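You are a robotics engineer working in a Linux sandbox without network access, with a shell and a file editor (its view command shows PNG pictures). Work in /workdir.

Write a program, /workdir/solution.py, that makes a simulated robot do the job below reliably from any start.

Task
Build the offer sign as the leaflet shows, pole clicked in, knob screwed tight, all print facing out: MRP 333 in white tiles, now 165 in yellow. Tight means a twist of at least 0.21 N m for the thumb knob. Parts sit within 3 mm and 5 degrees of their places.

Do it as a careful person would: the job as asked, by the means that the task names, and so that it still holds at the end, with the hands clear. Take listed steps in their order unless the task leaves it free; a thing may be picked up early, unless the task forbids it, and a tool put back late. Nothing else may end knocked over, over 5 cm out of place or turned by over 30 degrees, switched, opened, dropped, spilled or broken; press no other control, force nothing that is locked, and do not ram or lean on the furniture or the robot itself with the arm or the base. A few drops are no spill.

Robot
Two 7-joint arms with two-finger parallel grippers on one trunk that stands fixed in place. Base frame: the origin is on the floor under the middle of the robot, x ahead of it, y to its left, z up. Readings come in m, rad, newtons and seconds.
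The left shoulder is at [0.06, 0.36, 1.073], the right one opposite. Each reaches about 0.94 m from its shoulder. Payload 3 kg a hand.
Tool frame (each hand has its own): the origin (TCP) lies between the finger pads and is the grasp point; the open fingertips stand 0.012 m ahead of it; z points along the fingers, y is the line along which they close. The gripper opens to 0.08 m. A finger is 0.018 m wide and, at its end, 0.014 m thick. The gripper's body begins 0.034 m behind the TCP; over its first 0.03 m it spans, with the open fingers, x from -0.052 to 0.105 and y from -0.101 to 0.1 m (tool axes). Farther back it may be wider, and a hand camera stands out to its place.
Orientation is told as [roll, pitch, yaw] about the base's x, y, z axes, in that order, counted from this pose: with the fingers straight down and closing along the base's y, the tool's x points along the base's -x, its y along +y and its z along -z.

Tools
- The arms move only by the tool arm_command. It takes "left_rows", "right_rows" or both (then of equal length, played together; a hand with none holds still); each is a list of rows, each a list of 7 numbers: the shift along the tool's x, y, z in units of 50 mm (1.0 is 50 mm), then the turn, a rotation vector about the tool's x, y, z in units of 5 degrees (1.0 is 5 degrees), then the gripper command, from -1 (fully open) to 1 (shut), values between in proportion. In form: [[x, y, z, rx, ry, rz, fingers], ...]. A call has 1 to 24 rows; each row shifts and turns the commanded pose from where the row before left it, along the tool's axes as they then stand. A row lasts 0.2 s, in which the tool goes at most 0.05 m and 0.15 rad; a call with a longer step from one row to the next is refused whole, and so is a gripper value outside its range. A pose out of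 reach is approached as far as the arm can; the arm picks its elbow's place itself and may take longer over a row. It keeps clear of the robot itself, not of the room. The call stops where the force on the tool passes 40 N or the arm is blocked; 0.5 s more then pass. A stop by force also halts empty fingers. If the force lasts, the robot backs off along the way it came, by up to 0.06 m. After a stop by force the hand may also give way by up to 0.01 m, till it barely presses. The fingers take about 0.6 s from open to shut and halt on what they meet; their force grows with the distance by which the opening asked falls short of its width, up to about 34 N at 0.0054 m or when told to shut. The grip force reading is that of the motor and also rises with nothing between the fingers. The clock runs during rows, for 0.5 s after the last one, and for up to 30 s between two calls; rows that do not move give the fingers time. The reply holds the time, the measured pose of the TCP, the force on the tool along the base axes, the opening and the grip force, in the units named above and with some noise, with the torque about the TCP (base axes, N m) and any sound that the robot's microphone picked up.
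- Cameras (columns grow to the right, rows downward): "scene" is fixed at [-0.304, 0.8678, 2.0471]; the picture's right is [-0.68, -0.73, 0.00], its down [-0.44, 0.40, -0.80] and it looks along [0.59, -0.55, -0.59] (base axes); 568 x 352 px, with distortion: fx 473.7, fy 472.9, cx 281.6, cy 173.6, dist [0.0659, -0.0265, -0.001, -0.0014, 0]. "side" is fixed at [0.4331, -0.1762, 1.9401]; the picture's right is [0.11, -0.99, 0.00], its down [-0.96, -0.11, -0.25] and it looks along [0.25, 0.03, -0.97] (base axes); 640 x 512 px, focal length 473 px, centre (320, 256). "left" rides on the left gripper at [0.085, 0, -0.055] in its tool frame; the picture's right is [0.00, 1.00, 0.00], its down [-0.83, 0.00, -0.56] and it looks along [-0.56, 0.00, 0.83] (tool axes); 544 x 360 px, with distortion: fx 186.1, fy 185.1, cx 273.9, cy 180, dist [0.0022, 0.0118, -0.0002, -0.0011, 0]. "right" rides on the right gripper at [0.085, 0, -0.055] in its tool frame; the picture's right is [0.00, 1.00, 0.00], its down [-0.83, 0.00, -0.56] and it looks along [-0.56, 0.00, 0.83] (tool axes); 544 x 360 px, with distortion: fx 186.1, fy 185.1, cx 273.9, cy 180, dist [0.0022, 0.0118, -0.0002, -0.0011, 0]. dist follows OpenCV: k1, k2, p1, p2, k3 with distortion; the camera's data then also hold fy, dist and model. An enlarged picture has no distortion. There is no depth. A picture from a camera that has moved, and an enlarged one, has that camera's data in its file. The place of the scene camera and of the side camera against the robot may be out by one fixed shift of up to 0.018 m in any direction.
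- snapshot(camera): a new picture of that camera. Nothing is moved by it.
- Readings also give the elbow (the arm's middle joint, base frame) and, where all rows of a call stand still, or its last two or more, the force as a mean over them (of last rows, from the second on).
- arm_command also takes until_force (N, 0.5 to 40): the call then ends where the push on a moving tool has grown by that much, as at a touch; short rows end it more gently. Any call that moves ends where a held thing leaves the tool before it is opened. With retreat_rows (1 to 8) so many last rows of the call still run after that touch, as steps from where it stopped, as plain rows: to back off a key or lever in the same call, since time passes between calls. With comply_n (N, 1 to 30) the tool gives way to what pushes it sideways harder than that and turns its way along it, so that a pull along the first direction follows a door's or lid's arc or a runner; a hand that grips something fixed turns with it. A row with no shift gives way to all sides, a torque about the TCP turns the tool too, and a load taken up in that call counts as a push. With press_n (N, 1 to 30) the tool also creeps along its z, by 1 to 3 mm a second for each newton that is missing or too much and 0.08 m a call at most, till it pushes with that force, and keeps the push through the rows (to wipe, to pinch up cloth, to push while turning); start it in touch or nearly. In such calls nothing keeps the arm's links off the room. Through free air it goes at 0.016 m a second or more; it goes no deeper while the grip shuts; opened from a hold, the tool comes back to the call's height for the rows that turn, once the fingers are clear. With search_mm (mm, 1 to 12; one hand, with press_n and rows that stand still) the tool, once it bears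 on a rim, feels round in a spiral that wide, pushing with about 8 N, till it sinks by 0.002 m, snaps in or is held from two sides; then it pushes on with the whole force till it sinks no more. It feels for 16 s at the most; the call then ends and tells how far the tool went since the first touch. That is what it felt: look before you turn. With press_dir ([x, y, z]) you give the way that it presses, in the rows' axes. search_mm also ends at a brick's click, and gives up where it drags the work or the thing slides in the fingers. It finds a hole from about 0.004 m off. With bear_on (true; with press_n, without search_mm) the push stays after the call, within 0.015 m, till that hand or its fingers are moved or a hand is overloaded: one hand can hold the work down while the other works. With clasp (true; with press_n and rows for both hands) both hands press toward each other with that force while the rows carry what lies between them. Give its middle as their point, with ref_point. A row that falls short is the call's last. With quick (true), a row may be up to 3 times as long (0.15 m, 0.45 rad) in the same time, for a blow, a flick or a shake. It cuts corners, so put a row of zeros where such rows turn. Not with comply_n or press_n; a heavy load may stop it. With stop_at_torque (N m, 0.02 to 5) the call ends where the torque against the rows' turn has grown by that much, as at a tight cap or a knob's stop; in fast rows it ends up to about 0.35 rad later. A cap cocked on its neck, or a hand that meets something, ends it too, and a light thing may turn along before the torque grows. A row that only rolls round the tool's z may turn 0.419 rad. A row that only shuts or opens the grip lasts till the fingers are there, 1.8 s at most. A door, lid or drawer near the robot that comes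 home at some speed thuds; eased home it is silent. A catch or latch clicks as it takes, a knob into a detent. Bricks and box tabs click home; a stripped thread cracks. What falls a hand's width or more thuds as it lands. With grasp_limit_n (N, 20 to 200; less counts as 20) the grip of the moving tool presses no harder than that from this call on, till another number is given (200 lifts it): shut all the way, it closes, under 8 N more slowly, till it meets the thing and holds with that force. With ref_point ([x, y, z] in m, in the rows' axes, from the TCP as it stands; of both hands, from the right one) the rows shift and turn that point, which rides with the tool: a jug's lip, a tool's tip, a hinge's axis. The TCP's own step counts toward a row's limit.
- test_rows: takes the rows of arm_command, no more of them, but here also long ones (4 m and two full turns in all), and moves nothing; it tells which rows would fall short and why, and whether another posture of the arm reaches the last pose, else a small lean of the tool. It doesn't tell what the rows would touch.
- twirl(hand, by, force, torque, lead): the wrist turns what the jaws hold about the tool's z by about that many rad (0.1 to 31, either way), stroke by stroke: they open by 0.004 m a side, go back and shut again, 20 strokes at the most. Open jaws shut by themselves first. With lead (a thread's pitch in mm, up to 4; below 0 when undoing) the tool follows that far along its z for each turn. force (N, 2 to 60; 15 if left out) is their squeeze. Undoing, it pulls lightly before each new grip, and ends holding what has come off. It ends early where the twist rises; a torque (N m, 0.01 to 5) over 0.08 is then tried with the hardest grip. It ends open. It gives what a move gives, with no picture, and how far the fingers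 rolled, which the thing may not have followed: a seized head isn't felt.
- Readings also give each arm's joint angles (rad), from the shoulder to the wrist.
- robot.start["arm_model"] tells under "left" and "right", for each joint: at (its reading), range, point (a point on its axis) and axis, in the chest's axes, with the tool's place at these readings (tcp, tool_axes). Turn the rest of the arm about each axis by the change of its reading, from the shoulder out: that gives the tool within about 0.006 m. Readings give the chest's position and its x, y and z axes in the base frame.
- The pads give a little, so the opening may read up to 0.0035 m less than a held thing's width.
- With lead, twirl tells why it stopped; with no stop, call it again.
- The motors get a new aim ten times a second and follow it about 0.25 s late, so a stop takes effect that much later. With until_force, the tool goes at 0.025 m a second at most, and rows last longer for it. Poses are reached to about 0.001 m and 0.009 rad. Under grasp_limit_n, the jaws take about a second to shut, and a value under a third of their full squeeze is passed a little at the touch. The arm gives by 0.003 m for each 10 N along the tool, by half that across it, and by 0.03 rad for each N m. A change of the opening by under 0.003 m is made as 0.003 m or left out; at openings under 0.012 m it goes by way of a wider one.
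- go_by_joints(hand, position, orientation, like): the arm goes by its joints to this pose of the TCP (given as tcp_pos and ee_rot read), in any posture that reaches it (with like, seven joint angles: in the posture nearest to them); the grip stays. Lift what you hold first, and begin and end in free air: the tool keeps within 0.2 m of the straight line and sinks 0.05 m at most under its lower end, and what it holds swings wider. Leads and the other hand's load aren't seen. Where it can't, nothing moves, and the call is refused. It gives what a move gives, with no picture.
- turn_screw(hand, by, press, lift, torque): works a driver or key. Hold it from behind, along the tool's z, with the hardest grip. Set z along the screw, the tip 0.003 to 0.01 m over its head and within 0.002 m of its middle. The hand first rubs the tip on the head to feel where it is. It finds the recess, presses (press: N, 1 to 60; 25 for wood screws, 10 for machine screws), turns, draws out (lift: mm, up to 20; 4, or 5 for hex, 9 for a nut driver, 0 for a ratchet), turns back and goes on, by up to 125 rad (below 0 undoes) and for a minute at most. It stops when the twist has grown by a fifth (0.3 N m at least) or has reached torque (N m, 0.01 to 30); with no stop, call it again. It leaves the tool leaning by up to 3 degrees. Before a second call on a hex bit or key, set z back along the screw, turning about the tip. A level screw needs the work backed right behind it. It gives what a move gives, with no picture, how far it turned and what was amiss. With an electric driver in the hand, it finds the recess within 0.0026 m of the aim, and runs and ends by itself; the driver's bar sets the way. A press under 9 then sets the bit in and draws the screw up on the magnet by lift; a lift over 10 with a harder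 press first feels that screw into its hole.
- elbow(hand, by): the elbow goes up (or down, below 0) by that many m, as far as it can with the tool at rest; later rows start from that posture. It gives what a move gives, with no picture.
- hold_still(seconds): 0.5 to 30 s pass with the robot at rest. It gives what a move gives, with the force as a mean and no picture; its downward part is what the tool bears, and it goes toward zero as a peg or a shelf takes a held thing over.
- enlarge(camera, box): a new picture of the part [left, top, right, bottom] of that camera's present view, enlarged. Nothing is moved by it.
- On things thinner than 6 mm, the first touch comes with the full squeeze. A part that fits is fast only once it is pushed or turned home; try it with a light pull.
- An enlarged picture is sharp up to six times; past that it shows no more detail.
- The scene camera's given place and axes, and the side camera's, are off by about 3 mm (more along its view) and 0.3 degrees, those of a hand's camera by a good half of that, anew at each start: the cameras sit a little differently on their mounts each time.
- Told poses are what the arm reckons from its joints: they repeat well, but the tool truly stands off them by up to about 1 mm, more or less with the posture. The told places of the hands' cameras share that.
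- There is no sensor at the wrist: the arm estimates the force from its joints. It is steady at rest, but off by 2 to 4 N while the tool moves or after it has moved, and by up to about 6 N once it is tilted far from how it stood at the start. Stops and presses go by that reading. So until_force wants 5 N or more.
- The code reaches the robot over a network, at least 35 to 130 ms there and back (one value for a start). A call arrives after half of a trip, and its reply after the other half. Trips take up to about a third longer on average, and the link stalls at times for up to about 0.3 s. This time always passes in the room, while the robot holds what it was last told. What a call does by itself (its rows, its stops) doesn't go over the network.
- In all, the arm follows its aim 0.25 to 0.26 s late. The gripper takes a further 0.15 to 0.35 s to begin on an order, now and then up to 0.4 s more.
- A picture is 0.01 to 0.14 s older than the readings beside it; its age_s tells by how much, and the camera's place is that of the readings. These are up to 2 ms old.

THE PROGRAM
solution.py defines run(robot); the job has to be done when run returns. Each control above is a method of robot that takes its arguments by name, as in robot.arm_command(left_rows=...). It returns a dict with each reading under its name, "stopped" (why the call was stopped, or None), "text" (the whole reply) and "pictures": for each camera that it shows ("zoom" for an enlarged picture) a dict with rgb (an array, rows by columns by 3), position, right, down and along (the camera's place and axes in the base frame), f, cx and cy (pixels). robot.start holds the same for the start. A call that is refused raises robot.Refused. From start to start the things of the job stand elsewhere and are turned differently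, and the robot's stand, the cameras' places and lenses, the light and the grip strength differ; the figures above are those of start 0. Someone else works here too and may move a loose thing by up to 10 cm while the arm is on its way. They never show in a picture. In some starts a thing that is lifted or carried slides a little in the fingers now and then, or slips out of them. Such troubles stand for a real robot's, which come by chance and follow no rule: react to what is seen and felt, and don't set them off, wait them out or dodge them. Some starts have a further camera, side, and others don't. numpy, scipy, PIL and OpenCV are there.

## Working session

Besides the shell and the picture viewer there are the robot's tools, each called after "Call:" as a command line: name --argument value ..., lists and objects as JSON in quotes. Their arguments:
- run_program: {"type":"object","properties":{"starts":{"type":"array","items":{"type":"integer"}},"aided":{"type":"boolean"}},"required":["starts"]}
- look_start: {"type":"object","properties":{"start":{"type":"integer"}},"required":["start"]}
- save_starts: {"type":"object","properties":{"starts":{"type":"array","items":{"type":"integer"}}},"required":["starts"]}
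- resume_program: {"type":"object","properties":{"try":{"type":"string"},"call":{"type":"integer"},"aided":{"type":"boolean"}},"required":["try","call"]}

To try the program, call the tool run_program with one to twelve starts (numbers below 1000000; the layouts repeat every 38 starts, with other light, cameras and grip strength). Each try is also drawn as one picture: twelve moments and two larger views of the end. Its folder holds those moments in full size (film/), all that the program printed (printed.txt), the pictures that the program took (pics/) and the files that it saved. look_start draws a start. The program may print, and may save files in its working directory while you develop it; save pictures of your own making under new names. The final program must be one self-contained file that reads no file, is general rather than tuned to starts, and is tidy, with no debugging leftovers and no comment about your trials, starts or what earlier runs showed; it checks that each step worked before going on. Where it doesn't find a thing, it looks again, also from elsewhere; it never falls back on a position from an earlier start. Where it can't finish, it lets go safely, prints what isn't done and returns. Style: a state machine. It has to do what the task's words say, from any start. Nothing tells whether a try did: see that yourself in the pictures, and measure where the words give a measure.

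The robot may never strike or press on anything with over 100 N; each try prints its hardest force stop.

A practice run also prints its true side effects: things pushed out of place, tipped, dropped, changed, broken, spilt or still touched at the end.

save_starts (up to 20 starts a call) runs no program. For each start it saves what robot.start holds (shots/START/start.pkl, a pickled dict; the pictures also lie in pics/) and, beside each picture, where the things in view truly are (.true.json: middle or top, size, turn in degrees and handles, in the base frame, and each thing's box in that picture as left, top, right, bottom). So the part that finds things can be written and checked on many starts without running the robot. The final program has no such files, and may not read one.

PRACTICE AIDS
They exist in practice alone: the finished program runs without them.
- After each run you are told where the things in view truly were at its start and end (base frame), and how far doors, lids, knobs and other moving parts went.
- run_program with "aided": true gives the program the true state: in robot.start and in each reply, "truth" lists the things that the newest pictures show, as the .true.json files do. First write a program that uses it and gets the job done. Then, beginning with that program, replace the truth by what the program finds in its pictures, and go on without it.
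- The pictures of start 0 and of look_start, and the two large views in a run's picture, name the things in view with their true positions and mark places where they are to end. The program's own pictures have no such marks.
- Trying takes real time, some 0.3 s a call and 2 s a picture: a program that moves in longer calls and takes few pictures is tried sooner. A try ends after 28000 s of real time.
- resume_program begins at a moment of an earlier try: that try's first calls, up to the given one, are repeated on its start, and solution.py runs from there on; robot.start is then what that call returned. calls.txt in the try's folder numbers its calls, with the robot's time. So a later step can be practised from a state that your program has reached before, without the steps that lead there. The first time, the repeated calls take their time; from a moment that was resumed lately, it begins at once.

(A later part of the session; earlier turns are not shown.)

Call:
run_program --starts '[37]' --aided true

```text
start 37: the program crashed; ended at 28 s after 28 calls; force stops 0; side effects: sg pole is still touched; picture: runs/014_start37/film.png
truly, at the start (base frame, m): sign foot middle [0.606, -0.075, 0.9], turned -87.0 degrees; sign frame middle [0.664, -0.303, 0.944], turned -90.0 degrees; name plate middle [0.545, -0.255, 0.906], turned -90.0 degrees; offer disc middle [0.565, -0.365, 0.929], turned -90.0 degrees; white number three tile middle [0.552, 0.349, 0.905], turned -90.0 degrees; white number three tile middle [0.552, 0.235, 0.905], turned -90.0 degrees; white number three tile middle [0.552, 0.121, 0.905], turned -90.0 degrees; yellow number one tile middle [0.608, 0.235, 0.914], turned -90.0 degrees; yellow number six tile middle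 [0.608, 0.121, 0.914], turned -90.0 degrees; yellow number five tile middle [0.608, 0.349, 0.914], turned -90.0 degrees; sign pole middle [0.7, -0.443, 0.974], turned -90.0 degrees; thumb knob middle [0.522, -0.523, 0.888], turned -163.0 degrees; price card middle [0.866, 0.339, 1.214], turned -90.0 degrees; sign parts holder middle [0.62, -0.325, 0.895], turned -90.0 degrees; offer sign leaflet middle [0.78, 0.292, 1.009], turned -78.0 degrees; yellow number seven tile middle [0.608, 0.292, 0.914], turned -90.0 degrees
truly, at the end (base frame, m): sign foot middle [0.606, -0.075, 0.9], turned -87.0 degrees; sign frame middle [0.664, -0.303, 0.944], turned -90.0 degrees; name plate middle [0.545, -0.255, 0.906], turned -90.0 degrees; offer disc middle [0.565, -0.365, 0.929], turned -90.0 degrees; white number three tile middle [0.552, 0.349, 0.905], turned -90.0 degrees; white number three tile middle [0.552, 0.235, 0.905], turned -90.0 degrees; white number three tile middle [0.552, 0.121, 0.905], turned -90.0 degrees; yellow number one tile middle [0.608, 0.235, 0.914], turned -90.0 degrees; yellow number six tile middle [0.608, 0.121, 0.914], turned -90.0 degrees; yellow number five tile middle [0.608, 0.349, 0.914], turned -90.0 degrees; sign pole middle [0.648, -0.074, 0.98], turned -87.0 degrees; thumb knob middle [0.522, -0.523, 0.888], turned -163.0 degrees; sponge middle [0.785, -0.26, 0.892]; yellow number eight tile middle [0.608, 0.178, 0.914], turned -90.0 degrees; white number eight tile middle [0.552, 0.292, 0.905], turned -90.0 degrees; sign parts holder middle [0.62, -0.325, 0.895], turned -90.0 degrees
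truly, parts that move: spray bottle trigger turns from 0 (shut) to 20 (open) degrees: -0 at the start, -0 to -0 on the way, -0 at the end
left [0.98 2.66 0.88] [0.73 0.78 0.78]
right [ 0.27  1.62 -0.2 ] [0.84 0.89 0.88]
pole [700.0 -443.0 883.5] h0.0 t0.0 -> [700.3 -443.2 883.9] h0.2 t0.0 0.74
gap 0.016
foot [647.9 -72.8 875.9] h3.0 t0.0 -> [648.5 -73.5 876.1] h2.7 t0.0 0.7
[648.8 -74.2 876.1] h2.7 t0.0 0.591731504194342
in hand [0.45 1.25 0.  ] 0.9336211208635525
touch False [649.8 -74.3 889.1] h3.0 t0.1 [-1.4  0.6  9.4]
Traceback (most recent call last):
  File "solution.py", line 927, in run
    r=R.press(38,12); print(tail(r),ps(R.pose@held),R.force)
  File "solution.py", line 827, in press
    reply = self.follow([self.aim] * rows, press_n=force, press_dir=direction, **options)
  File "solution.py", line 779, in follow
    reply = self.read(self.robot.arm_command(**{self.side + "_rows": np.array(rows).tolist()}, **options))
                      ~~~~~~~~~~~~~~~~~~~~~~^^^^^^^^^^^^^^^^^^^^^^^^^^^^^^^^^^^^^^^^^^^^^^^^^^^^^^^^^^^^^
Refused: 38 is not a number from 1 to 30
```

```bash
cd /workdir && wc -l src/*.py dev/*.py && cat src/00_head.py src/10_geometry.py src/20_shape.py
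```

```text
   10 src/00_head.py
   82 src/10_geometry.py
  146 src/20_shape.py
  175 src/30_parts.py
  260 src/40_vision.py
  200 src/50_arm.py
   35 dev/core.py
   24 dev/dbg.py
   22 dev/e1.py
   35 dev/e2.py
   28 dev/e3.py
   57 dev/e4.py
   35 dev/e5.py
   10 dev/e6.py
   24 dev/e7.py
   22 dev/e8.py
   59 dev/e9.py
   40 dev/fitfinger.py
   39 dev/fitframe.py
   76 dev/fitmodels.py
   15 dev/geo.py
   71 dev/lib0.py
   12 dev/t1.py
 1477 total
"""Builds the offer sign as its leaflet shows."""

import math
from collections import namedtuple
from functools import cached_property, lru_cache

import cv2
import numpy as np
from scipy.spatial import ConvexHull
from scipy.spatial.transform import Rotation


# ---------------------------------------------------------------------------
# Geometry.  A pose is a 4x4 matrix.  Lengths are in m, but shapes are drawn in mm.
# ---------------------------------------------------------------------------

MM = 1e-3
DEG = math.pi / 180
EX, EY, EZ = np.eye(3)


def shift(x=0.0, y=0.0, z=0.0):
    pose = np.eye(4)
    pose[:3, 3] = x, y, z
    return pose


def turn(axis, angle=1.0):
    pose = np.eye(4)
    pose[:3, :3] = cv2.Rodrigues(np.asarray(axis, float) * angle)[0]
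    return pose


def invert(pose):
    inverse = np.eye(4)
    inverse[:3, :3] = pose[:3, :3].T
    inverse[:3, 3] = -pose[:3, :3].T @ pose[:3, 3]
    return inverse


def carry(pose, points):
    return np.asarray(points, float) @ pose[:3, :3].T + pose[:3, 3]


def unit(vectors):
    vectors = np.asarray(vectors, float)
    return vectors / np.maximum(np.linalg.norm(vectors, axis=-1, keepdims=True), 1e-12)


def rotation_between(start, end):
    """Rotation vector, in base axes, that turns one pose into the other."""
    return Rotation.from_matrix(end[:3, :3] @ start[:3, :3].T).as_rotvec()


def angle_between(start, end):
    return float(np.linalg.norm(rotation_between(start, end)))


def distance(start, end):
    return float(np.linalg.norm(start[:3, 3] - end[:3, 3]))


def nudged(pose, move=(0, 0, 0), rotation=(0, 0, 0)):
    """The pose moved along, and turned in place about, the base axes."""
    result = turn(rotation) @ pose
    result[:3, 3] = pose[:3, 3] + move
    return result


def raised(pose, height):
    return nudged(pose, (0, 0, height))


def between(start, end, share):
    return nudged(start, (end[:3, 3] - start[:3, 3]) * share, rotation_between(start, end) * share)


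def standing(position, heading):
    """Pose of an upright part.  With heading 0 its print faces the robot."""
    return shift(*position) @ turn(EZ, heading - math.pi / 2)


def heading_of(pose):
    return math.atan2(pose[0, 0], -pose[1, 0])


def tilt_of(pose):
    return math.acos(min(1.0, max(-1.0, pose[2, 2])))


def wrapped(angle, period=2 * math.pi):
    return (angle + period / 2) % period - period / 2


# ---------------------------------------------------------------------------
# Shapes: edges to be matched with pictures, coloured skin, and convex solids
# that hide things from a camera and stand in the way of a hand.
# ---------------------------------------------------------------------------

class Solid:
    """A convex body given by its corners."""

    def __init__(self, corners):
        self.corners = np.asarray(corners, float)
        planes = np.unique(np.round(ConvexHull(self.corners).equations, 7), axis=0)
        self.normals, self.offsets = planes[:, :3], -planes[:, 3]

    def depth(self, points):
        """How far each point lies outside (a lower bound); below 0 inside."""
        return (points @ self.normals.T - self.offsets).max(axis=1)

    def hides(self, eye, points, shrink=0.35 * MM):
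        """Which of the points have this body between them and the eye."""
        room = self.offsets - shrink - points @ self.normals.T
        rate = (eye - points) @ self.normals.T
        rate[np.abs(rate) < 1e-12] = 1e-12
        reach = room / rate
        enter = np.where(rate < 0, reach, 0.0).max(axis=1)
        leave = np.where(rate > 0, reach, 1.0).min(axis=1)
        return enter < leave


class Shape:
    """A part's model.  x points to its right, y to its back and z up; drawn in mm."""

    def __init__(self, spacing=3.0):
        self.spacing = spacing
        self.points, self.tangents, self.radii = np.zeros((0, 3)), np.zeros((0, 3)), np.zeros(0)
        self.skin, self.solids = {}, []

    def _add_edge(self, points, tangents, radius=0.0):
        self.points = np.vstack([self.points, np.asarray(points) * MM])
        self.tangents = np.vstack([self.tangents, np.broadcast_to(tangents, np.shape(points))])
        self.radii = np.append(self.radii, np.full(len(points), radius * MM))

    def line(self, start, end, radius=0.0):
        """A straight edge; with a radius, the two outlines of a rod about it."""
        start, end = np.array(start, float), np.array(end, float)
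        count = int(np.linalg.norm(end - start) / self.spacing + 0.987)
        points = start + np.outer((np.arange(count) + 0.5) / count, end - start)
        for side in ((radius, -radius) if radius else (0.0,)):
            self._add_edge(points, unit(end - start), side)

    def ring(self, centre, radius, axis=2, count=None):
        count = count or max(10, int(2 * math.pi * radius / self.spacing + 0.987))
        angles = (np.arange(count) + 0.5) * 2 * math.pi / count
        spokes = np.insert(np.c_[np.cos(angles), np.sin(angles)], axis, 0.0, axis=1)
        self._add_edge(np.array(centre) + radius * spokes, np.cross(np.eye(3)[axis], spokes))

    def rectangle(self, centre, half_x, half_y, corner=0.0):
        """The straight sides of a level rectangle with rounded corners."""
        x, y, z = centre
        for side in (-1, 1):
            self.line((x - half_x + corner, y + side * half_y, z), (x + half_x - corner, y + side * half_y, z))
            self.line((x + side * half_x, y - half_y + corner, z), (x + side * half_x, y + half_y - corner, z))

    def prism(self, polygon, axis, low, high, edges=True):
        ends = [np.insert(np.array(polygon, float), axis, level, axis=1) for level in (low, high)]
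        self.solids.append(Solid(np.vstack(ends) * MM))
        if edges:
            for index in range(len(polygon)):
                self.line(ends[0][index], ends[1][index])
                for end in ends:
                    self.line(end[index - 1], end[index])

    def box(self, xs, ys, zs, edges=True):
        corners = [(xs[0], ys[0]), (xs[1], ys[0]), (xs[1], ys[1]), (xs[0], ys[1])]
        self.prism(corners, 2, *zs, edges=edges)

    def cylinder(self, centre, radius, low, high, axis=2):
        angles = np.arange(24) * math.pi / 12
        self.prism(np.array(centre) + radius * np.c_[np.cos(angles), np.sin(angles)], axis, low, high, edges=False)
        ends = [np.insert(np.array(centre, float), axis, level) for level in (low, high)]
        self.line(*ends, radius=radius)
        for end in ends:
            self.ring(end, radius, axis)

    def post(self, centre, half_x, half_y, corner, low, high):
        """An upright bar with rounded corners."""
        x, y = centre
        polygon = []
        for quarter, (side_x, side_y) in enumerate(((1, 1), (-1, 1), (-1, -1), (1, -1))):
            axis = (x + side_x * (half_x - corner), y + side_y * (half_y - corner))
            self.line((*axis, low), (*axis, high), radius=corner)
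            for angle in (quarter + np.array([0, 0.5, 1])) * math.pi / 2:
                polygon.append((axis[0] + corner * math.cos(angle), axis[1] + corner * math.sin(angle)))
        self.prism(polygon, 2, low, high, edges=False)
        for level in (low, high):
            self.rectangle((x, y, level), half_x, half_y, corner * 0.7)

    def paint(self, colour, xs, ys, zs, counts=(5, 1, 5)):
        """Marks a patch of the surface as having a colour."""
        grid = np.meshgrid(*[np.linspace(*span, count) for span, count in zip((xs, ys, zs), counts)])
        points = np.stack(grid, axis=-1).reshape(-1, 3) * MM
        self.skin[colour] = np.vstack([self.skin.get(colour, np.zeros((0, 3))), points])

    def add(self, other, pose):
        self.points = np.vstack([self.points, carry(pose, other.points)])
        self.tangents = np.vstack([self.tangents, other.tangents @ pose[:3, :3].T])
        self.radii = np.append(self.radii, other.radii)
        self.solids += [Solid(carry(pose, solid.corners)) for solid in other.solids]
        for colour, points in other.skin.items():
            self.skin[colour] = np.vstack([self.skin.get(colour, np.zeros((0, 3))), carry(pose, points)])
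        return self

    @cached_property
    def corners(self):
        return np.vstack([solid.corners for solid in self.solids])

    @cached_property
    def middle(self):
        return (self.corners.min(axis=0) + self.corners.max(axis=0)) / 2

    @cached_property
    def size(self):
        """Radius of a ball about the middle that holds the shape."""
        return float(np.linalg.norm(self.corners - self.middle, axis=1).max())

    def hides(self, pose, eye, points):
        back = invert(pose)
        eye, points = carry(back, eye), carry(back, points)
        hidden = np.zeros(len(points), bool)
        for solid in self.solids:
            hidden |= solid.hides(eye, points)
        return hidden

    def depth(self, pose, points):
        points = carry(invert(pose), points)
        return np.min([solid.depth(points) for solid in self.solids], axis=0)

    def outline(self, pose, eye):
        """Edge points and tangents in the base frame; those of rods depend on the eye."""
        points, tangents = carry(pose, self.points), self.tangents @ pose[:3, :3].T
        sight = eye - points
        sight -= tangents * np.sum(sight * tangents, axis=1, keepdims=True)
        sine = self.radii / np.maximum(np.linalg.norm(sight, axis=1), 0.02)
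        spokes = np.cross(tangents, unit(sight)) * np.sqrt(1 - sine ** 2)[:, None] + unit(sight) * sine[:, None]
        return points + self.radii[:, None] * spokes, tangents
```

```bash
cd /workdir && cat src/30_parts.py
```

```text
# ---------------------------------------------------------------------------
# The parts of the sign, their holders, the work station and the hand.
# Each part has its origin in the middle of its lower end.
# ---------------------------------------------------------------------------

TABLE_TOP = 0.876
HOLDER_TOP = 0.884
SLOT_DEPTH = 15.5
YELLOW_SLOTS = [(29.1 + 47.8 * index, -68.0, 4.0) for index in (-1, 0, 1)]
WHITE_SLOTS = [(43.0 + 37.9 * index, -44.0, 64.0) for index in (-1, 0, 1)]
PLATE_SLOT, DISC_SLOT = (-43.7, -20.1, 105.5), (65.9, -20.1, 105.5)
RACK_WHITE = [(57.0 * index, -28.0, 8.0) for index in range(-2, 3)]
RACK_YELLOW = [(57.0 * index, 28.0, 8.0) for index in range(-2, 3)]
HOLDER_PLATE, HOLDER_DISC, HOLDER_POLE = (-70.0, -75.0, 8.0), (40.0, -55.0, 8.0), (118.0, 80.0, 8.0)
POLE_IN_FOOT, FRAME_ON_POLE, KNOB_ON_POLE = (0, 0, 12.0), (0, 0, 54.5), (0, 0, 173.4)


def at(place):
    """The pose of a place that is given in mm."""
    return shift(*np.array(place) * MM)


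def add_slot(shape, place, width, edges=True):
    x, y, floor = place
    half, rim = width / 2, floor + SLOT_DEPTH
    shape.box((x - half - 2.6, x + half + 2.6), (y - 5.2, y + 5.2), (floor, rim), edges=False)
    if edges:
        shape.rectangle((x, y, rim), half + 3.2, 5.2, 3.0)
        shape.rectangle((x, y, rim), half + 1.9, 3.9, 2.3)


def make_foot():
    shape = Shape(4.0)
    shape.box((-94.7, 94.7), (-106.7, 22.7), (0.3, 11.7))
    shape.spacing = 1.5
    shape.post((0, 0), 13.2, 13.2, 4.0, 12, 48)
    shape.rectangle((0, 0, 48), 10.8, 10.8, 2.5)
    shape.paint("light", (-85, 85), (-98, 14), (12, 12), (7, 5, 1))
    return shape


def make_pole():
    shape = Shape(4.0)
    shape.post((0, 0), 8, 8, 1.2, 0, 170)
    shape.spacing = 1.2
    for level in (0, 170):
        shape.rectangle((0, 0, level), 7.9, 7.9, 1.5)
    shape.cylinder((0, 0), 2.9, 170, 181)
    return shape


def make_frame():
    shape = Shape()
    wall = [(-73.5, 0), (12, 0), (12, 30), (-11, 105.5), (-25.7, 105.5), (-73.5, 15)]
    for span in ((-107, -104.1), (104.1, 107)):
        shape.prism(wall, 0, *span)
    for ys, zs in (((-73.5, -46.3), (0.3, 3.5)), ((-49.7, -46.3), (3.5, 64.4)), ((-49.7, -22.4), (61, 64.4)),
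                   ((-25.8, -22.4), (64.4, 105.5)), ((-25.8, -11), (102.1, 105.5))):
        shape.box((-104.1, 104.1), ys, zs, edges=False)
    for y, z in ((-73.5, 3.5), (-49.7, 3.5), (-49.7, 64.4), (-25.8, 64.4), (-25.8, 105.5), (-11, 105.5),
                 (-11, 102.1), (-22.4, 61), (-46.3, 0.3)):
        shape.line((-104.1, y, z), (104.1, y, z))
    for places, width in ((YELLOW_SLOTS, 40), (WHITE_SLOTS, 30), ([PLATE_SLOT], 110), ([DISC_SLOT], 30)):
        for place in places:
            add_slot(shape, place, width)
    shape.spacing = 1.5
    shape.post((0, 0), 11.7, 11.7, 4.0, 69.3, 115.5)
    shape.box((-11.9, 11.9), (-11.9, 11.9), (115.5, 118.9))
    shape.ring((0, 0, 118.9), 3.9)
    for y, zs in ((-49.7, (25, 58)), (-46.3, (10, 55)), (-25.8, (84, 100)), (-22.4, (70, 98))):
        shape.paint("green", (-30, 95), (y, y), zs, (6, 1, 2))
    for x in (-107, 107):
        shape.paint("green", (x, x), (-45, -10), (15, 60), (1, 2, 2))
    return shape


def make_knob():
    shape = Shape(1.5)
    shape.cylinder((0, 0), 8, 0, 8)
    shape.cylinder((0, 0), 14, 8, 24)
    shape.ring((0, 0, 24), 3.3, count=24)
    shape.paint("dark", (-7, 7), (-7, 7), (24, 24), (3, 3, 1))
    return shape


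def make_card(width, height, colour):
    shape = Shape(1.5 if width < 50 else 2.5)
    shape.box((0.1 - width / 2, width / 2 - 0.1), (-1.9, 1.9), (0.1, height - 0.1))
    for y in (-1.9, 1.9):
        for x in (3.5 - width / 2, width / 2 - 3.5):
            shape.paint(colour, (x, x), (y, y), (SLOT_DEPTH + 4, height - 4), (1, 1, 4))
        shape.paint(colour, (3.5 - width / 2, width / 2 - 3.5), (y, y), (height - 2.5, height - 2.5), (4, 1, 1))
    return shape


def make_disc():
    shape = Shape(2.0)
    shape.cylinder((0, 55), 35.9, -1.9, 1.9, axis=1)
    shape.box((-14.9, 14.9), (-1.9, 1.9), (0.1, 22))
    star = [((32.8, 23.8)[index % 2] * math.sin(index * math.pi / 14), -1.9,
             55 + (32.8, 23.8)[index % 2] * math.cos(index * math.pi / 14)) for index in range(29)]
    for start, end in zip(star, star[1:]):
        shape.line(start, end)
    for z in (42, 68):
        shape.paint("yellow", (-14, 14), (-1.9, -1.9), (z, z), (5, 1, 1))
    shape.paint("red", (-20, 20), (1.9, 1.9), (35, 75), (3, 1, 3))
    return shape


def make_holder(half_x, half_y, slots):
    shape = Shape(6.0)
    shape.box((-half_x, half_x), (-half_y, half_y), (0, 8))
    for place, width in slots:
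        add_slot(shape, place, width, edges=False)
    return shape


def make_station():
    """The table and all that stands round the work, about the middle of the tile rack."""
    shape = Shape()
    shape.box((-600, 1200), (TABLE_FRONT, 600), (-60, 0), edges=False)
    shape.box((-600, 1200), (278, 600), (295, 900), edges=False)
    shape.box((-600, 1200), (325, 600), (0, 295), edges=False)
    shape.box((765, 825), (268, 325), (0, 295), edges=False)
    shape.box((885, 1200), (150, 325), (0, 295), edges=False)
    shape.box((435, 545), (152, 238), (0, 33), edges=False)
    leaflet = Shape()
    leaflet.prism([(-97, 0), (97, 0), (60, 266), (30, 266)], 0, -210, 210, edges=False)
    return shape.add(leaflet, at((-57, 200, 0)) @ turn(EZ, 12 * DEG))


TABLE_FRONT = -112.0
FOOT, POLE, FRAME, KNOB, DISC = make_foot(), make_pole(), make_frame(), make_knob(), make_disc()
WHITE_TILE, YELLOW_TILE = make_card(30, 43, "light"), make_card(40, 61, "yellow")
PLATE = make_card(110, 45, "purple")
RACK = make_holder(145, 50, [(place, 30) for place in RACK_WHITE] + [(place, 40) for place in RACK_YELLOW])
HOLDER = make_holder(135, 100, [(HOLDER_PLATE, 110), (HOLDER_DISC, 30)])
HOLDER.box((106, 130), (68, 92), (8, 38), edges=False)
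STATION = make_station()


def finger_marks(gap):
    """The edges by which the fingers show in the hand's own camera, in tool axes."""
    shape = Shape(1.5)
    for side in (-1, 1):
        for ends in (((8.82, 9.43, 8.0), (8.82, 9.43, -4.5)), ((8.82, 14.33, 8.0), (8.82, 14.33, -4.5)),
                     ((8.82, 2, 9.3), (8.82, 13, 9.3)), ((8.82, 2, -5.82), (8.82, 8.5, -5.82)),
                     ((-8.82, 2, -5.82), (-8.82, 7, -5.82)), ((7.5, 8, -6.33), (-7.5, 8, -6.33)),
                     ((9, 8.9, -7.7), (9, 17.07, -20)), ((-9, 8.6, -7.5), (-9, 13.06, -16)),
                     ((9, 16.58, -7.7), (9, 24.94, -20))):
            shape.line(*[(x, side * (gap / MM / 2 + y), z) for x, y, z in ends])
    shape.box((-18, 18), (-102, 102), (-105, -34), edges=False)
    return shape


@lru_cache(maxsize=None)
def hand_shape(gap_mm, with_camera=True):
    """The hand's bulk in tool axes."""
    shape = Shape(4.0)
    for side in (-1, 1):
        inner = side * gap_mm / 2
        pad = [(-8.9, -6), (8.9, -6), (8.9, 9.3), (5.5, 12), (-5.5, 12), (-8.9, 9.3)]
        shape.prism(pad, 1, inner, inner + side * 14.3)
        shank = [(8, -6), (15.6, -6), (26.5, -23), (26.5, -34), (10, -34)]
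        shape.prism([(inner + side * y, z) for y, z in shank], 0, -9.5, 9.5)
    shape.spacing = 7.0
    shape.box((-18, 18), (-102, 102), (-105, -34))
    if with_camera:
        shape.box((-52, -18), (-16, 16), (-80, -43))
        shape.prism([(70, -45), (106, -45), (106, -80), (28, -100), (18, -85)], 1, -16, 16)
        shape.cylinder((0, 0), 45, -200, -105)
        shape.box((-20, 20), (-84, -40), (-148, -105))
    return shape
```

```bash
cd /workdir && cat src/40_vision.py
```

```text
# ---------------------------------------------------------------------------
# Vision: shapes are searched for in pictures and then fitted to their edges.
# ---------------------------------------------------------------------------

class View:
    """An undistorted picture, its camera's pose, and the (shape, pose) pairs in the way."""

    BINS = 8

    def __init__(self, rgb, camera, focal, centre, blockers=(), white=(1.0, 1.0, 1.0)):
        self.rgb, self.camera, self.focal = rgb, camera, focal
        self.centre = np.array(centre, float) - 0.5
        self.eye, self.blockers, self.white = camera[:3, 3], list(blockers), np.array(white, np.float32)
        self._maps = {}

    def project(self, points):
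        local = (points - self.eye) @ self.camera[:3, :3]
        depth = np.maximum(local[..., 2], 1e-3)
        return self.centre + self.focal * local[..., :2] / depth[..., None], depth

    def inside(self, pixels, border=3):
        height, width = self.rgb.shape[:2]
        return ((pixels > border) & (pixels < (width - 1 - border, height - 1 - border))).all(axis=-1)

    def sees(self, points, blockers=()):
        seen = self.inside(self.project(points)[0])
        for shape, pose in [*blockers, *self.blockers]:
            if seen.any():
                seen[seen] = ~shape.hides(pose, self.eye, points[seen])
        return seen

    def edge_normals(self, points, tangents):
        """Unit normals of edges in the picture, and how little the edges are foreshortened."""
        pixels, depth = self.project(points)
        along = (self.project(points + 1e-4 * tangents)[0] - pixels) * (depth / self.focal / 1e-4)[:, None]
        return unit(along[:, ::-1] * (1, -1)), np.minimum(np.linalg.norm(along, axis=1), 1.0)

    @staticmethod
    def sample(image, pixels):
        flat = np.clip(pixels, -9, 9999).astype(np.float32).reshape(-1, pixels.shape[-2], 2)
        values = cv2.remap(image, flat, None, cv2.INTER_LINEAR, borderValue=0)
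        return values.reshape(pixels.shape[:-1] + image.shape[2:])

    @cached_property
    def gradients(self):
        """Gradients of the colour planes along x and y, in units of the picture's grain."""
        smooth = cv2.GaussianBlur(np.sqrt(self.rgb.astype(np.float32) + 4), (0, 0), 0.9)
        pair = [cv2.Scharr(smooth, -1, 1, 0), cv2.Scharr(smooth, -1, 0, 1)]
        grain = max(float(np.percentile(np.linalg.norm(pair[0], axis=2), 40)), 0.3)
        return [part / grain for part in pair]

    def edge_map(self, tolerance):
        """For each edge direction: how well an edge within so many pixels shows."""
        tolerance = max(1, int(round(tolerance)))
        if tolerance not in self._maps:
            grad_x, grad_y = self.gradients
            angles = np.arange(self.BINS) * math.pi / self.BINS
            across = [np.linalg.norm(grad_x * math.cos(a) + grad_y * math.sin(a), axis=2) for a in angles]
            disc = cv2.getStructuringElement(cv2.MORPH_ELLIPSE, (tolerance // 2 * 2 + 1,) * 2)
            layers = []
            for index, angle in enumerate(angles):
                layer = np.maximum(across[index] - across[index - self.BINS // 2], 0)
                layer = cv2.filter2D(layer, -1, streak(angle + math.pi / 2, 4))
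                layer = cv2.dilate(layer ** 2 / (layer ** 2 + 4), disc)
                layers.append(cv2.GaussianBlur(layer, (0, 0), 0.4 * tolerance + 0.3))
            layers = np.array(layers)
            self._maps[tolerance] = layers - 0.8 * layers.mean(axis=0)
        return self._maps[tolerance]

    def colour_map(self, colour):
        if colour not in self._maps:
            self._maps[colour] = colour_likeness(cv2.GaussianBlur(self.rgb, (0, 0), 1.3) / self.white, colour)
        return self._maps[colour]

    def edge_offsets(self, pixels, normals, reach):
        """Edges found across each model point: their offsets in pixels and their strengths."""
        steps = np.arange(-reach - 1, reach + 2)
        tangents = normals[:, ::-1] * (1, -1)
        spots = pixels[:, None] + steps[None, :, None] * normals[:, None]
        grad_x, grad_y = (sum(self.sample(part, spots + k * tangents[:, None]) for k in (-3, -1.5, 0, 1.5, 3)) / 5
                          for part in self.gradients)
        across = np.linalg.norm(grad_x * normals[:, :1, None] + grad_y * normals[:, 1:, None], axis=2)
        along = np.linalg.norm(grad_x * tangents[:, :1, None] + grad_y * tangents[:, 1:, None], axis=2)
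        before, here, after = across[:, :-2], across[:, 1:-1], across[:, 2:]
        peaks = (here > before) & (here >= after) & (here > 1.5) & (here > 2 * along[:, 1:-1])
        offsets = steps[1:-1] + 0.5 * (after - before) / np.maximum(2 * here - before - after, 1e-6)
        return np.where(peaks, offsets, 0.0), np.where(peaks, (here - 1) / (here + 2.5), 0.0)


def streak(angle, half):
    """A filter that averages along a direction."""
    x, y = np.meshgrid(*[np.arange(-half, half + 1.0)] * 2)
    along, across = x * math.cos(angle) + y * math.sin(angle), y * math.cos(angle) - x * math.sin(angle)
    kernel = np.exp(-across ** 2 / 0.6 - along ** 2 / half ** 2)
    return (kernel / kernel.sum()).astype(np.float32)


def ramp(values, low, high):
    return np.clip((values - low) / (high - low), 0, 1).astype(np.float32)


def colour_likeness(image, colour):
    """From 0 to 1: how much each pixel has one of the parts' colours."""
    red, green, blue = np.moveaxis(np.log(image.astype(np.float32) + 6), -1, 0)
    light = (red + green + blue) / 3
    plain = ramp(np.maximum(abs(red - green), abs(blue - green)), 0.30, 0.18)
    if colour == "yellow":
        return ramp(np.minimum(red, green) - blue, 0.35, 0.6) * ramp(red - green, 0.45, 0.3) * ramp(red, 4.0, 4.4)
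    if colour == "red":
        return ramp(red - np.maximum(green, blue), 0.3, 0.55)
    if colour == "purple":
        return ramp(blue - green, 0.28, 0.45) * ramp(red - green, 0.02, 0.12)
    if colour == "green":
        return ramp(green - red, 0.14, 0.24) * ramp(blue - green, 0.13, 0.06) * ramp(blue - green, -0.25, -0.15)
    if colour == "light":
        return plain * ramp(light, 4.35, 4.6)
    return ramp(light, 4.3, 4.05) * ramp(blue - red, 0.22, 0.12) * ramp(green - red, 0.16, 0.1)


Match = namedtuple("Match", "pose score")


def search(shape, guesses, views, span, step, others=(), keep=4):
    """Tries each guess at all level shifts up to span; gives the best distinct matches."""
    ticks = np.arange(-round(span / step), round(span / step) + 1) * step
    shifts = np.stack([*np.meshgrid(ticks, ticks), np.zeros((len(ticks),) * 2)], axis=-1).reshape(-1, 3)
    matches = []
    for guess in guesses:
        sums, weights = np.zeros((2, len(shifts))), np.full((2, len(shifts)), 1e-6)
        blockers = [(shape, guess), *others]
        for view in views:
            depth = view.project(carry(guess, shape.middle))[1]
            if not view.inside(view.project(carry(guess, shape.middle))[0], -view.focal * shape.size / depth):
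                continue
            points, tangents = shape.outline(guess, view.eye)
            chosen = thinned(np.flatnonzero(view.sees(points, blockers)), 160)
            if len(chosen):
                normals, weight = view.edge_normals(points[chosen], tangents[chosen])
                bins = np.round(np.arctan2(normals[:, 1], normals[:, 0]) / math.pi * View.BINS).astype(int) % View.BINS
                column, row, inside = _lookup(view, points[chosen], shifts)
                edges = view.edge_map(min(step * view.focal / depth, 12))
                sums[0] += (edges[bins, row, column] * inside) @ weight
                weights[0] += weight.sum()
            for colour, skin in shape.skin.items():
                skin = carry(guess, skin)
                skin = skin[thinned(np.flatnonzero(view.sees(skin, blockers)), 40)]
                if len(skin):
                    column, row, inside = _lookup(view, skin, shifts)
                    sums[1] += (view.colour_map(colour)[row, column] * inside).sum(axis=1)
                    weights[1] += len(skin)
        edge_score, colour_score = sums / np.maximum(weights, [[20], [3]])
        scores = edge_score * (0.3 + 0.7 * colour_score if shape.skin else 1.0)
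        best = int(np.argmax(scores))
        matches.append(Match(nudged(guess, shifts[best]), float(scores[best])))
    distinct = []
    for match in sorted(matches, key=lambda m: -m.score):
        if all(distance(match.pose, m.pose) > 3 * step or angle_between(match.pose, m.pose) > 12 * DEG
               for m in distinct):
            distinct.append(match)
            if len(distinct) == keep:
                break
    return distinct


def thinned(indices, most):
    return indices if len(indices) <= most else indices[np.linspace(0, len(indices) - 1, most).astype(int)]


def _lookup(view, points, shifts):
    pixels = np.rint(view.project(points[None] + shifts[:, None])[0])
    inside = view.inside(pixels, 0)
    pixels = np.where(inside[..., None], pixels, 0).astype(int)
    return pixels[..., 0], pixels[..., 1], inside


class EdgeSet:
    """The edges that pictures show near a shape at a pose, and how a small move would meet them."""

    def __init__(self, shape, pose, views, reach, others=(), pivot=None):
        self.pivot = carry(pose, shape.middle) if pivot is None else pivot
        rows = [self._gather(shape, pose, view, reach, others) for view in views]
        rows = [row for row in rows if row]
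        self.count = sum(len(row[0]) for row in rows)
        if rows:
            self.rates, self.offsets, self.strengths, self.weights, self.pixel = (
                np.concatenate(column) for column in zip(*rows))

    def _gather(self, shape, pose, view, reach, others):
        points, tangents = shape.outline(pose, view.eye)
        seen = view.sees(points, [(shape, pose), *others])
        if not seen.any():
            return None
        points, tangents = points[seen], tangents[seen]
        pixels, depth = view.project(points)
        normals, weights = view.edge_normals(points, tangents)
        pixel = depth / view.focal
        rates = np.stack([np.sum((view.project(points + 1e-5 * axis)[0] - pixels) * normals, axis=1)
                          for axis in np.eye(3)], axis=1) * pixel[:, None] / 1e-5
        offsets, strengths = view.edge_offsets(pixels, normals, int(np.clip(reach / np.median(pixel), 3, 45)))
        strongest = np.argsort(-strengths, axis=1)[:, :7]
        offsets, strengths = (np.take_along_axis(table, strongest, axis=1) for table in (offsets, strengths))
        rates = np.hstack([rates, np.cross(points - self.pivot, rates)])
        return rates, offsets * pixel[:, None], strengths, weights, pixel

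    def likeness(self, moves, blur):
        """For each move and model point, how near and strong its edges are."""
        misses = self.offsets[None] - (moves @ self.rates.T)[:, :, None]
        spread = blur ** 2 + (0.6 * self.pixel[:, None]) ** 2
        return self.strengths * np.exp(-misses ** 2 / (2 * spread)), misses

    def score(self, moves, blur):
        return self.likeness(moves, blur)[0].max(axis=2) @ self.weights / self.weights.sum()

    def settle(self, move, freedom, blurs, drift):
        """Least squares on the nearest edges.  A move is freedom @ (numbers of about 1)."""
        for blur in blurs:
            likeness, misses = (table[0] for table in self.likeness((freedom @ move)[None], blur))
            best = likeness.argmax(axis=1)[:, None]
            miss = np.take_along_axis(misses, best, axis=1)[:, 0]
            weight = np.take_along_axis(likeness, best, axis=1)[:, 0] * self.weights
            weight = weight / (4 * (max(blur / 2, 0.25 * MM) ** 2 + (0.6 * self.pixel) ** 2))
            rates = self.rates @ freedom
            normal = rates.T @ (rates * weight[:, None]) + np.eye(len(move))
            move = move + np.linalg.solve(normal, rates.T @ (weight * miss) - move - drift)
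        return move


def freedoms(axes=np.eye(4), move=(0, 0, 0), rotation=(0, 0, 0)):
    """The moves that a fit may make: so many mm along, and degrees about, the given axes."""
    table = np.zeros((6, 6))
    table[:3, :3] = axes[:3, :3] * np.array(move) * MM
    table[3:, 3:] = axes[:3, :3] * np.array(rotation) * DEG
    return table[:, np.abs(table).sum(axis=0) > 0]


def fit(shape, pose, views, freedom, others=(), pivot=None, tries=10):
    """Fits a pose to the pictures' edges.  The score is the share of the edges that are found."""
    pivot = shape.middle if pivot is None else invert(pose)[:3] @ np.append(pivot, 1)
    reach = np.abs(freedom[:3]).sum(axis=1).max() + shape.size * np.abs(freedom[3:]).sum(axis=1).max()
    drift = np.zeros(freedom.shape[1])
    for stage, reach in enumerate((float(np.clip(reach, 2 * MM, 12 * MM)), 2 * MM, 1.2 * MM)):
        edges = EdgeSet(shape, pose, views, reach, others, carry(pose, pivot))
        if edges.count < 8:
            return Match(pose, 0.0)
        if stage == 0:
            starts = np.random.default_rng(0).uniform(-1, 1, (300, len(drift)))
            starts[0] = 0
            ranking = np.concatenate([edges.score(chunk @ freedom.T, reach / 6) for chunk in np.split(starts, 6)])
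            blurs = np.geomspace(max(reach / 5, 0.6 * MM), 0.3 * MM, 7)
            moves = np.array([edges.settle(starts[index], freedom, blurs, drift)
                              for index in (0, *np.argsort(-ranking)[:tries])])
            move = moves[np.argmax(edges.score(moves @ freedom.T, 0.35 * MM) - 0.004 * (moves ** 2).sum(axis=1))]
        else:
            move = edges.settle(0 * drift, freedom, np.array([0.7, 0.5, 0.4, 0.3]) * MM, drift)
        drift += move
        step = freedom @ move
        pose = shift(*(edges.pivot + step[:3])) @ turn(step[3:]) @ shift(*-edges.pivot) @ pose
    return Match(pose, float(edges.score(step[None], 0.45 * MM)[0]))
```

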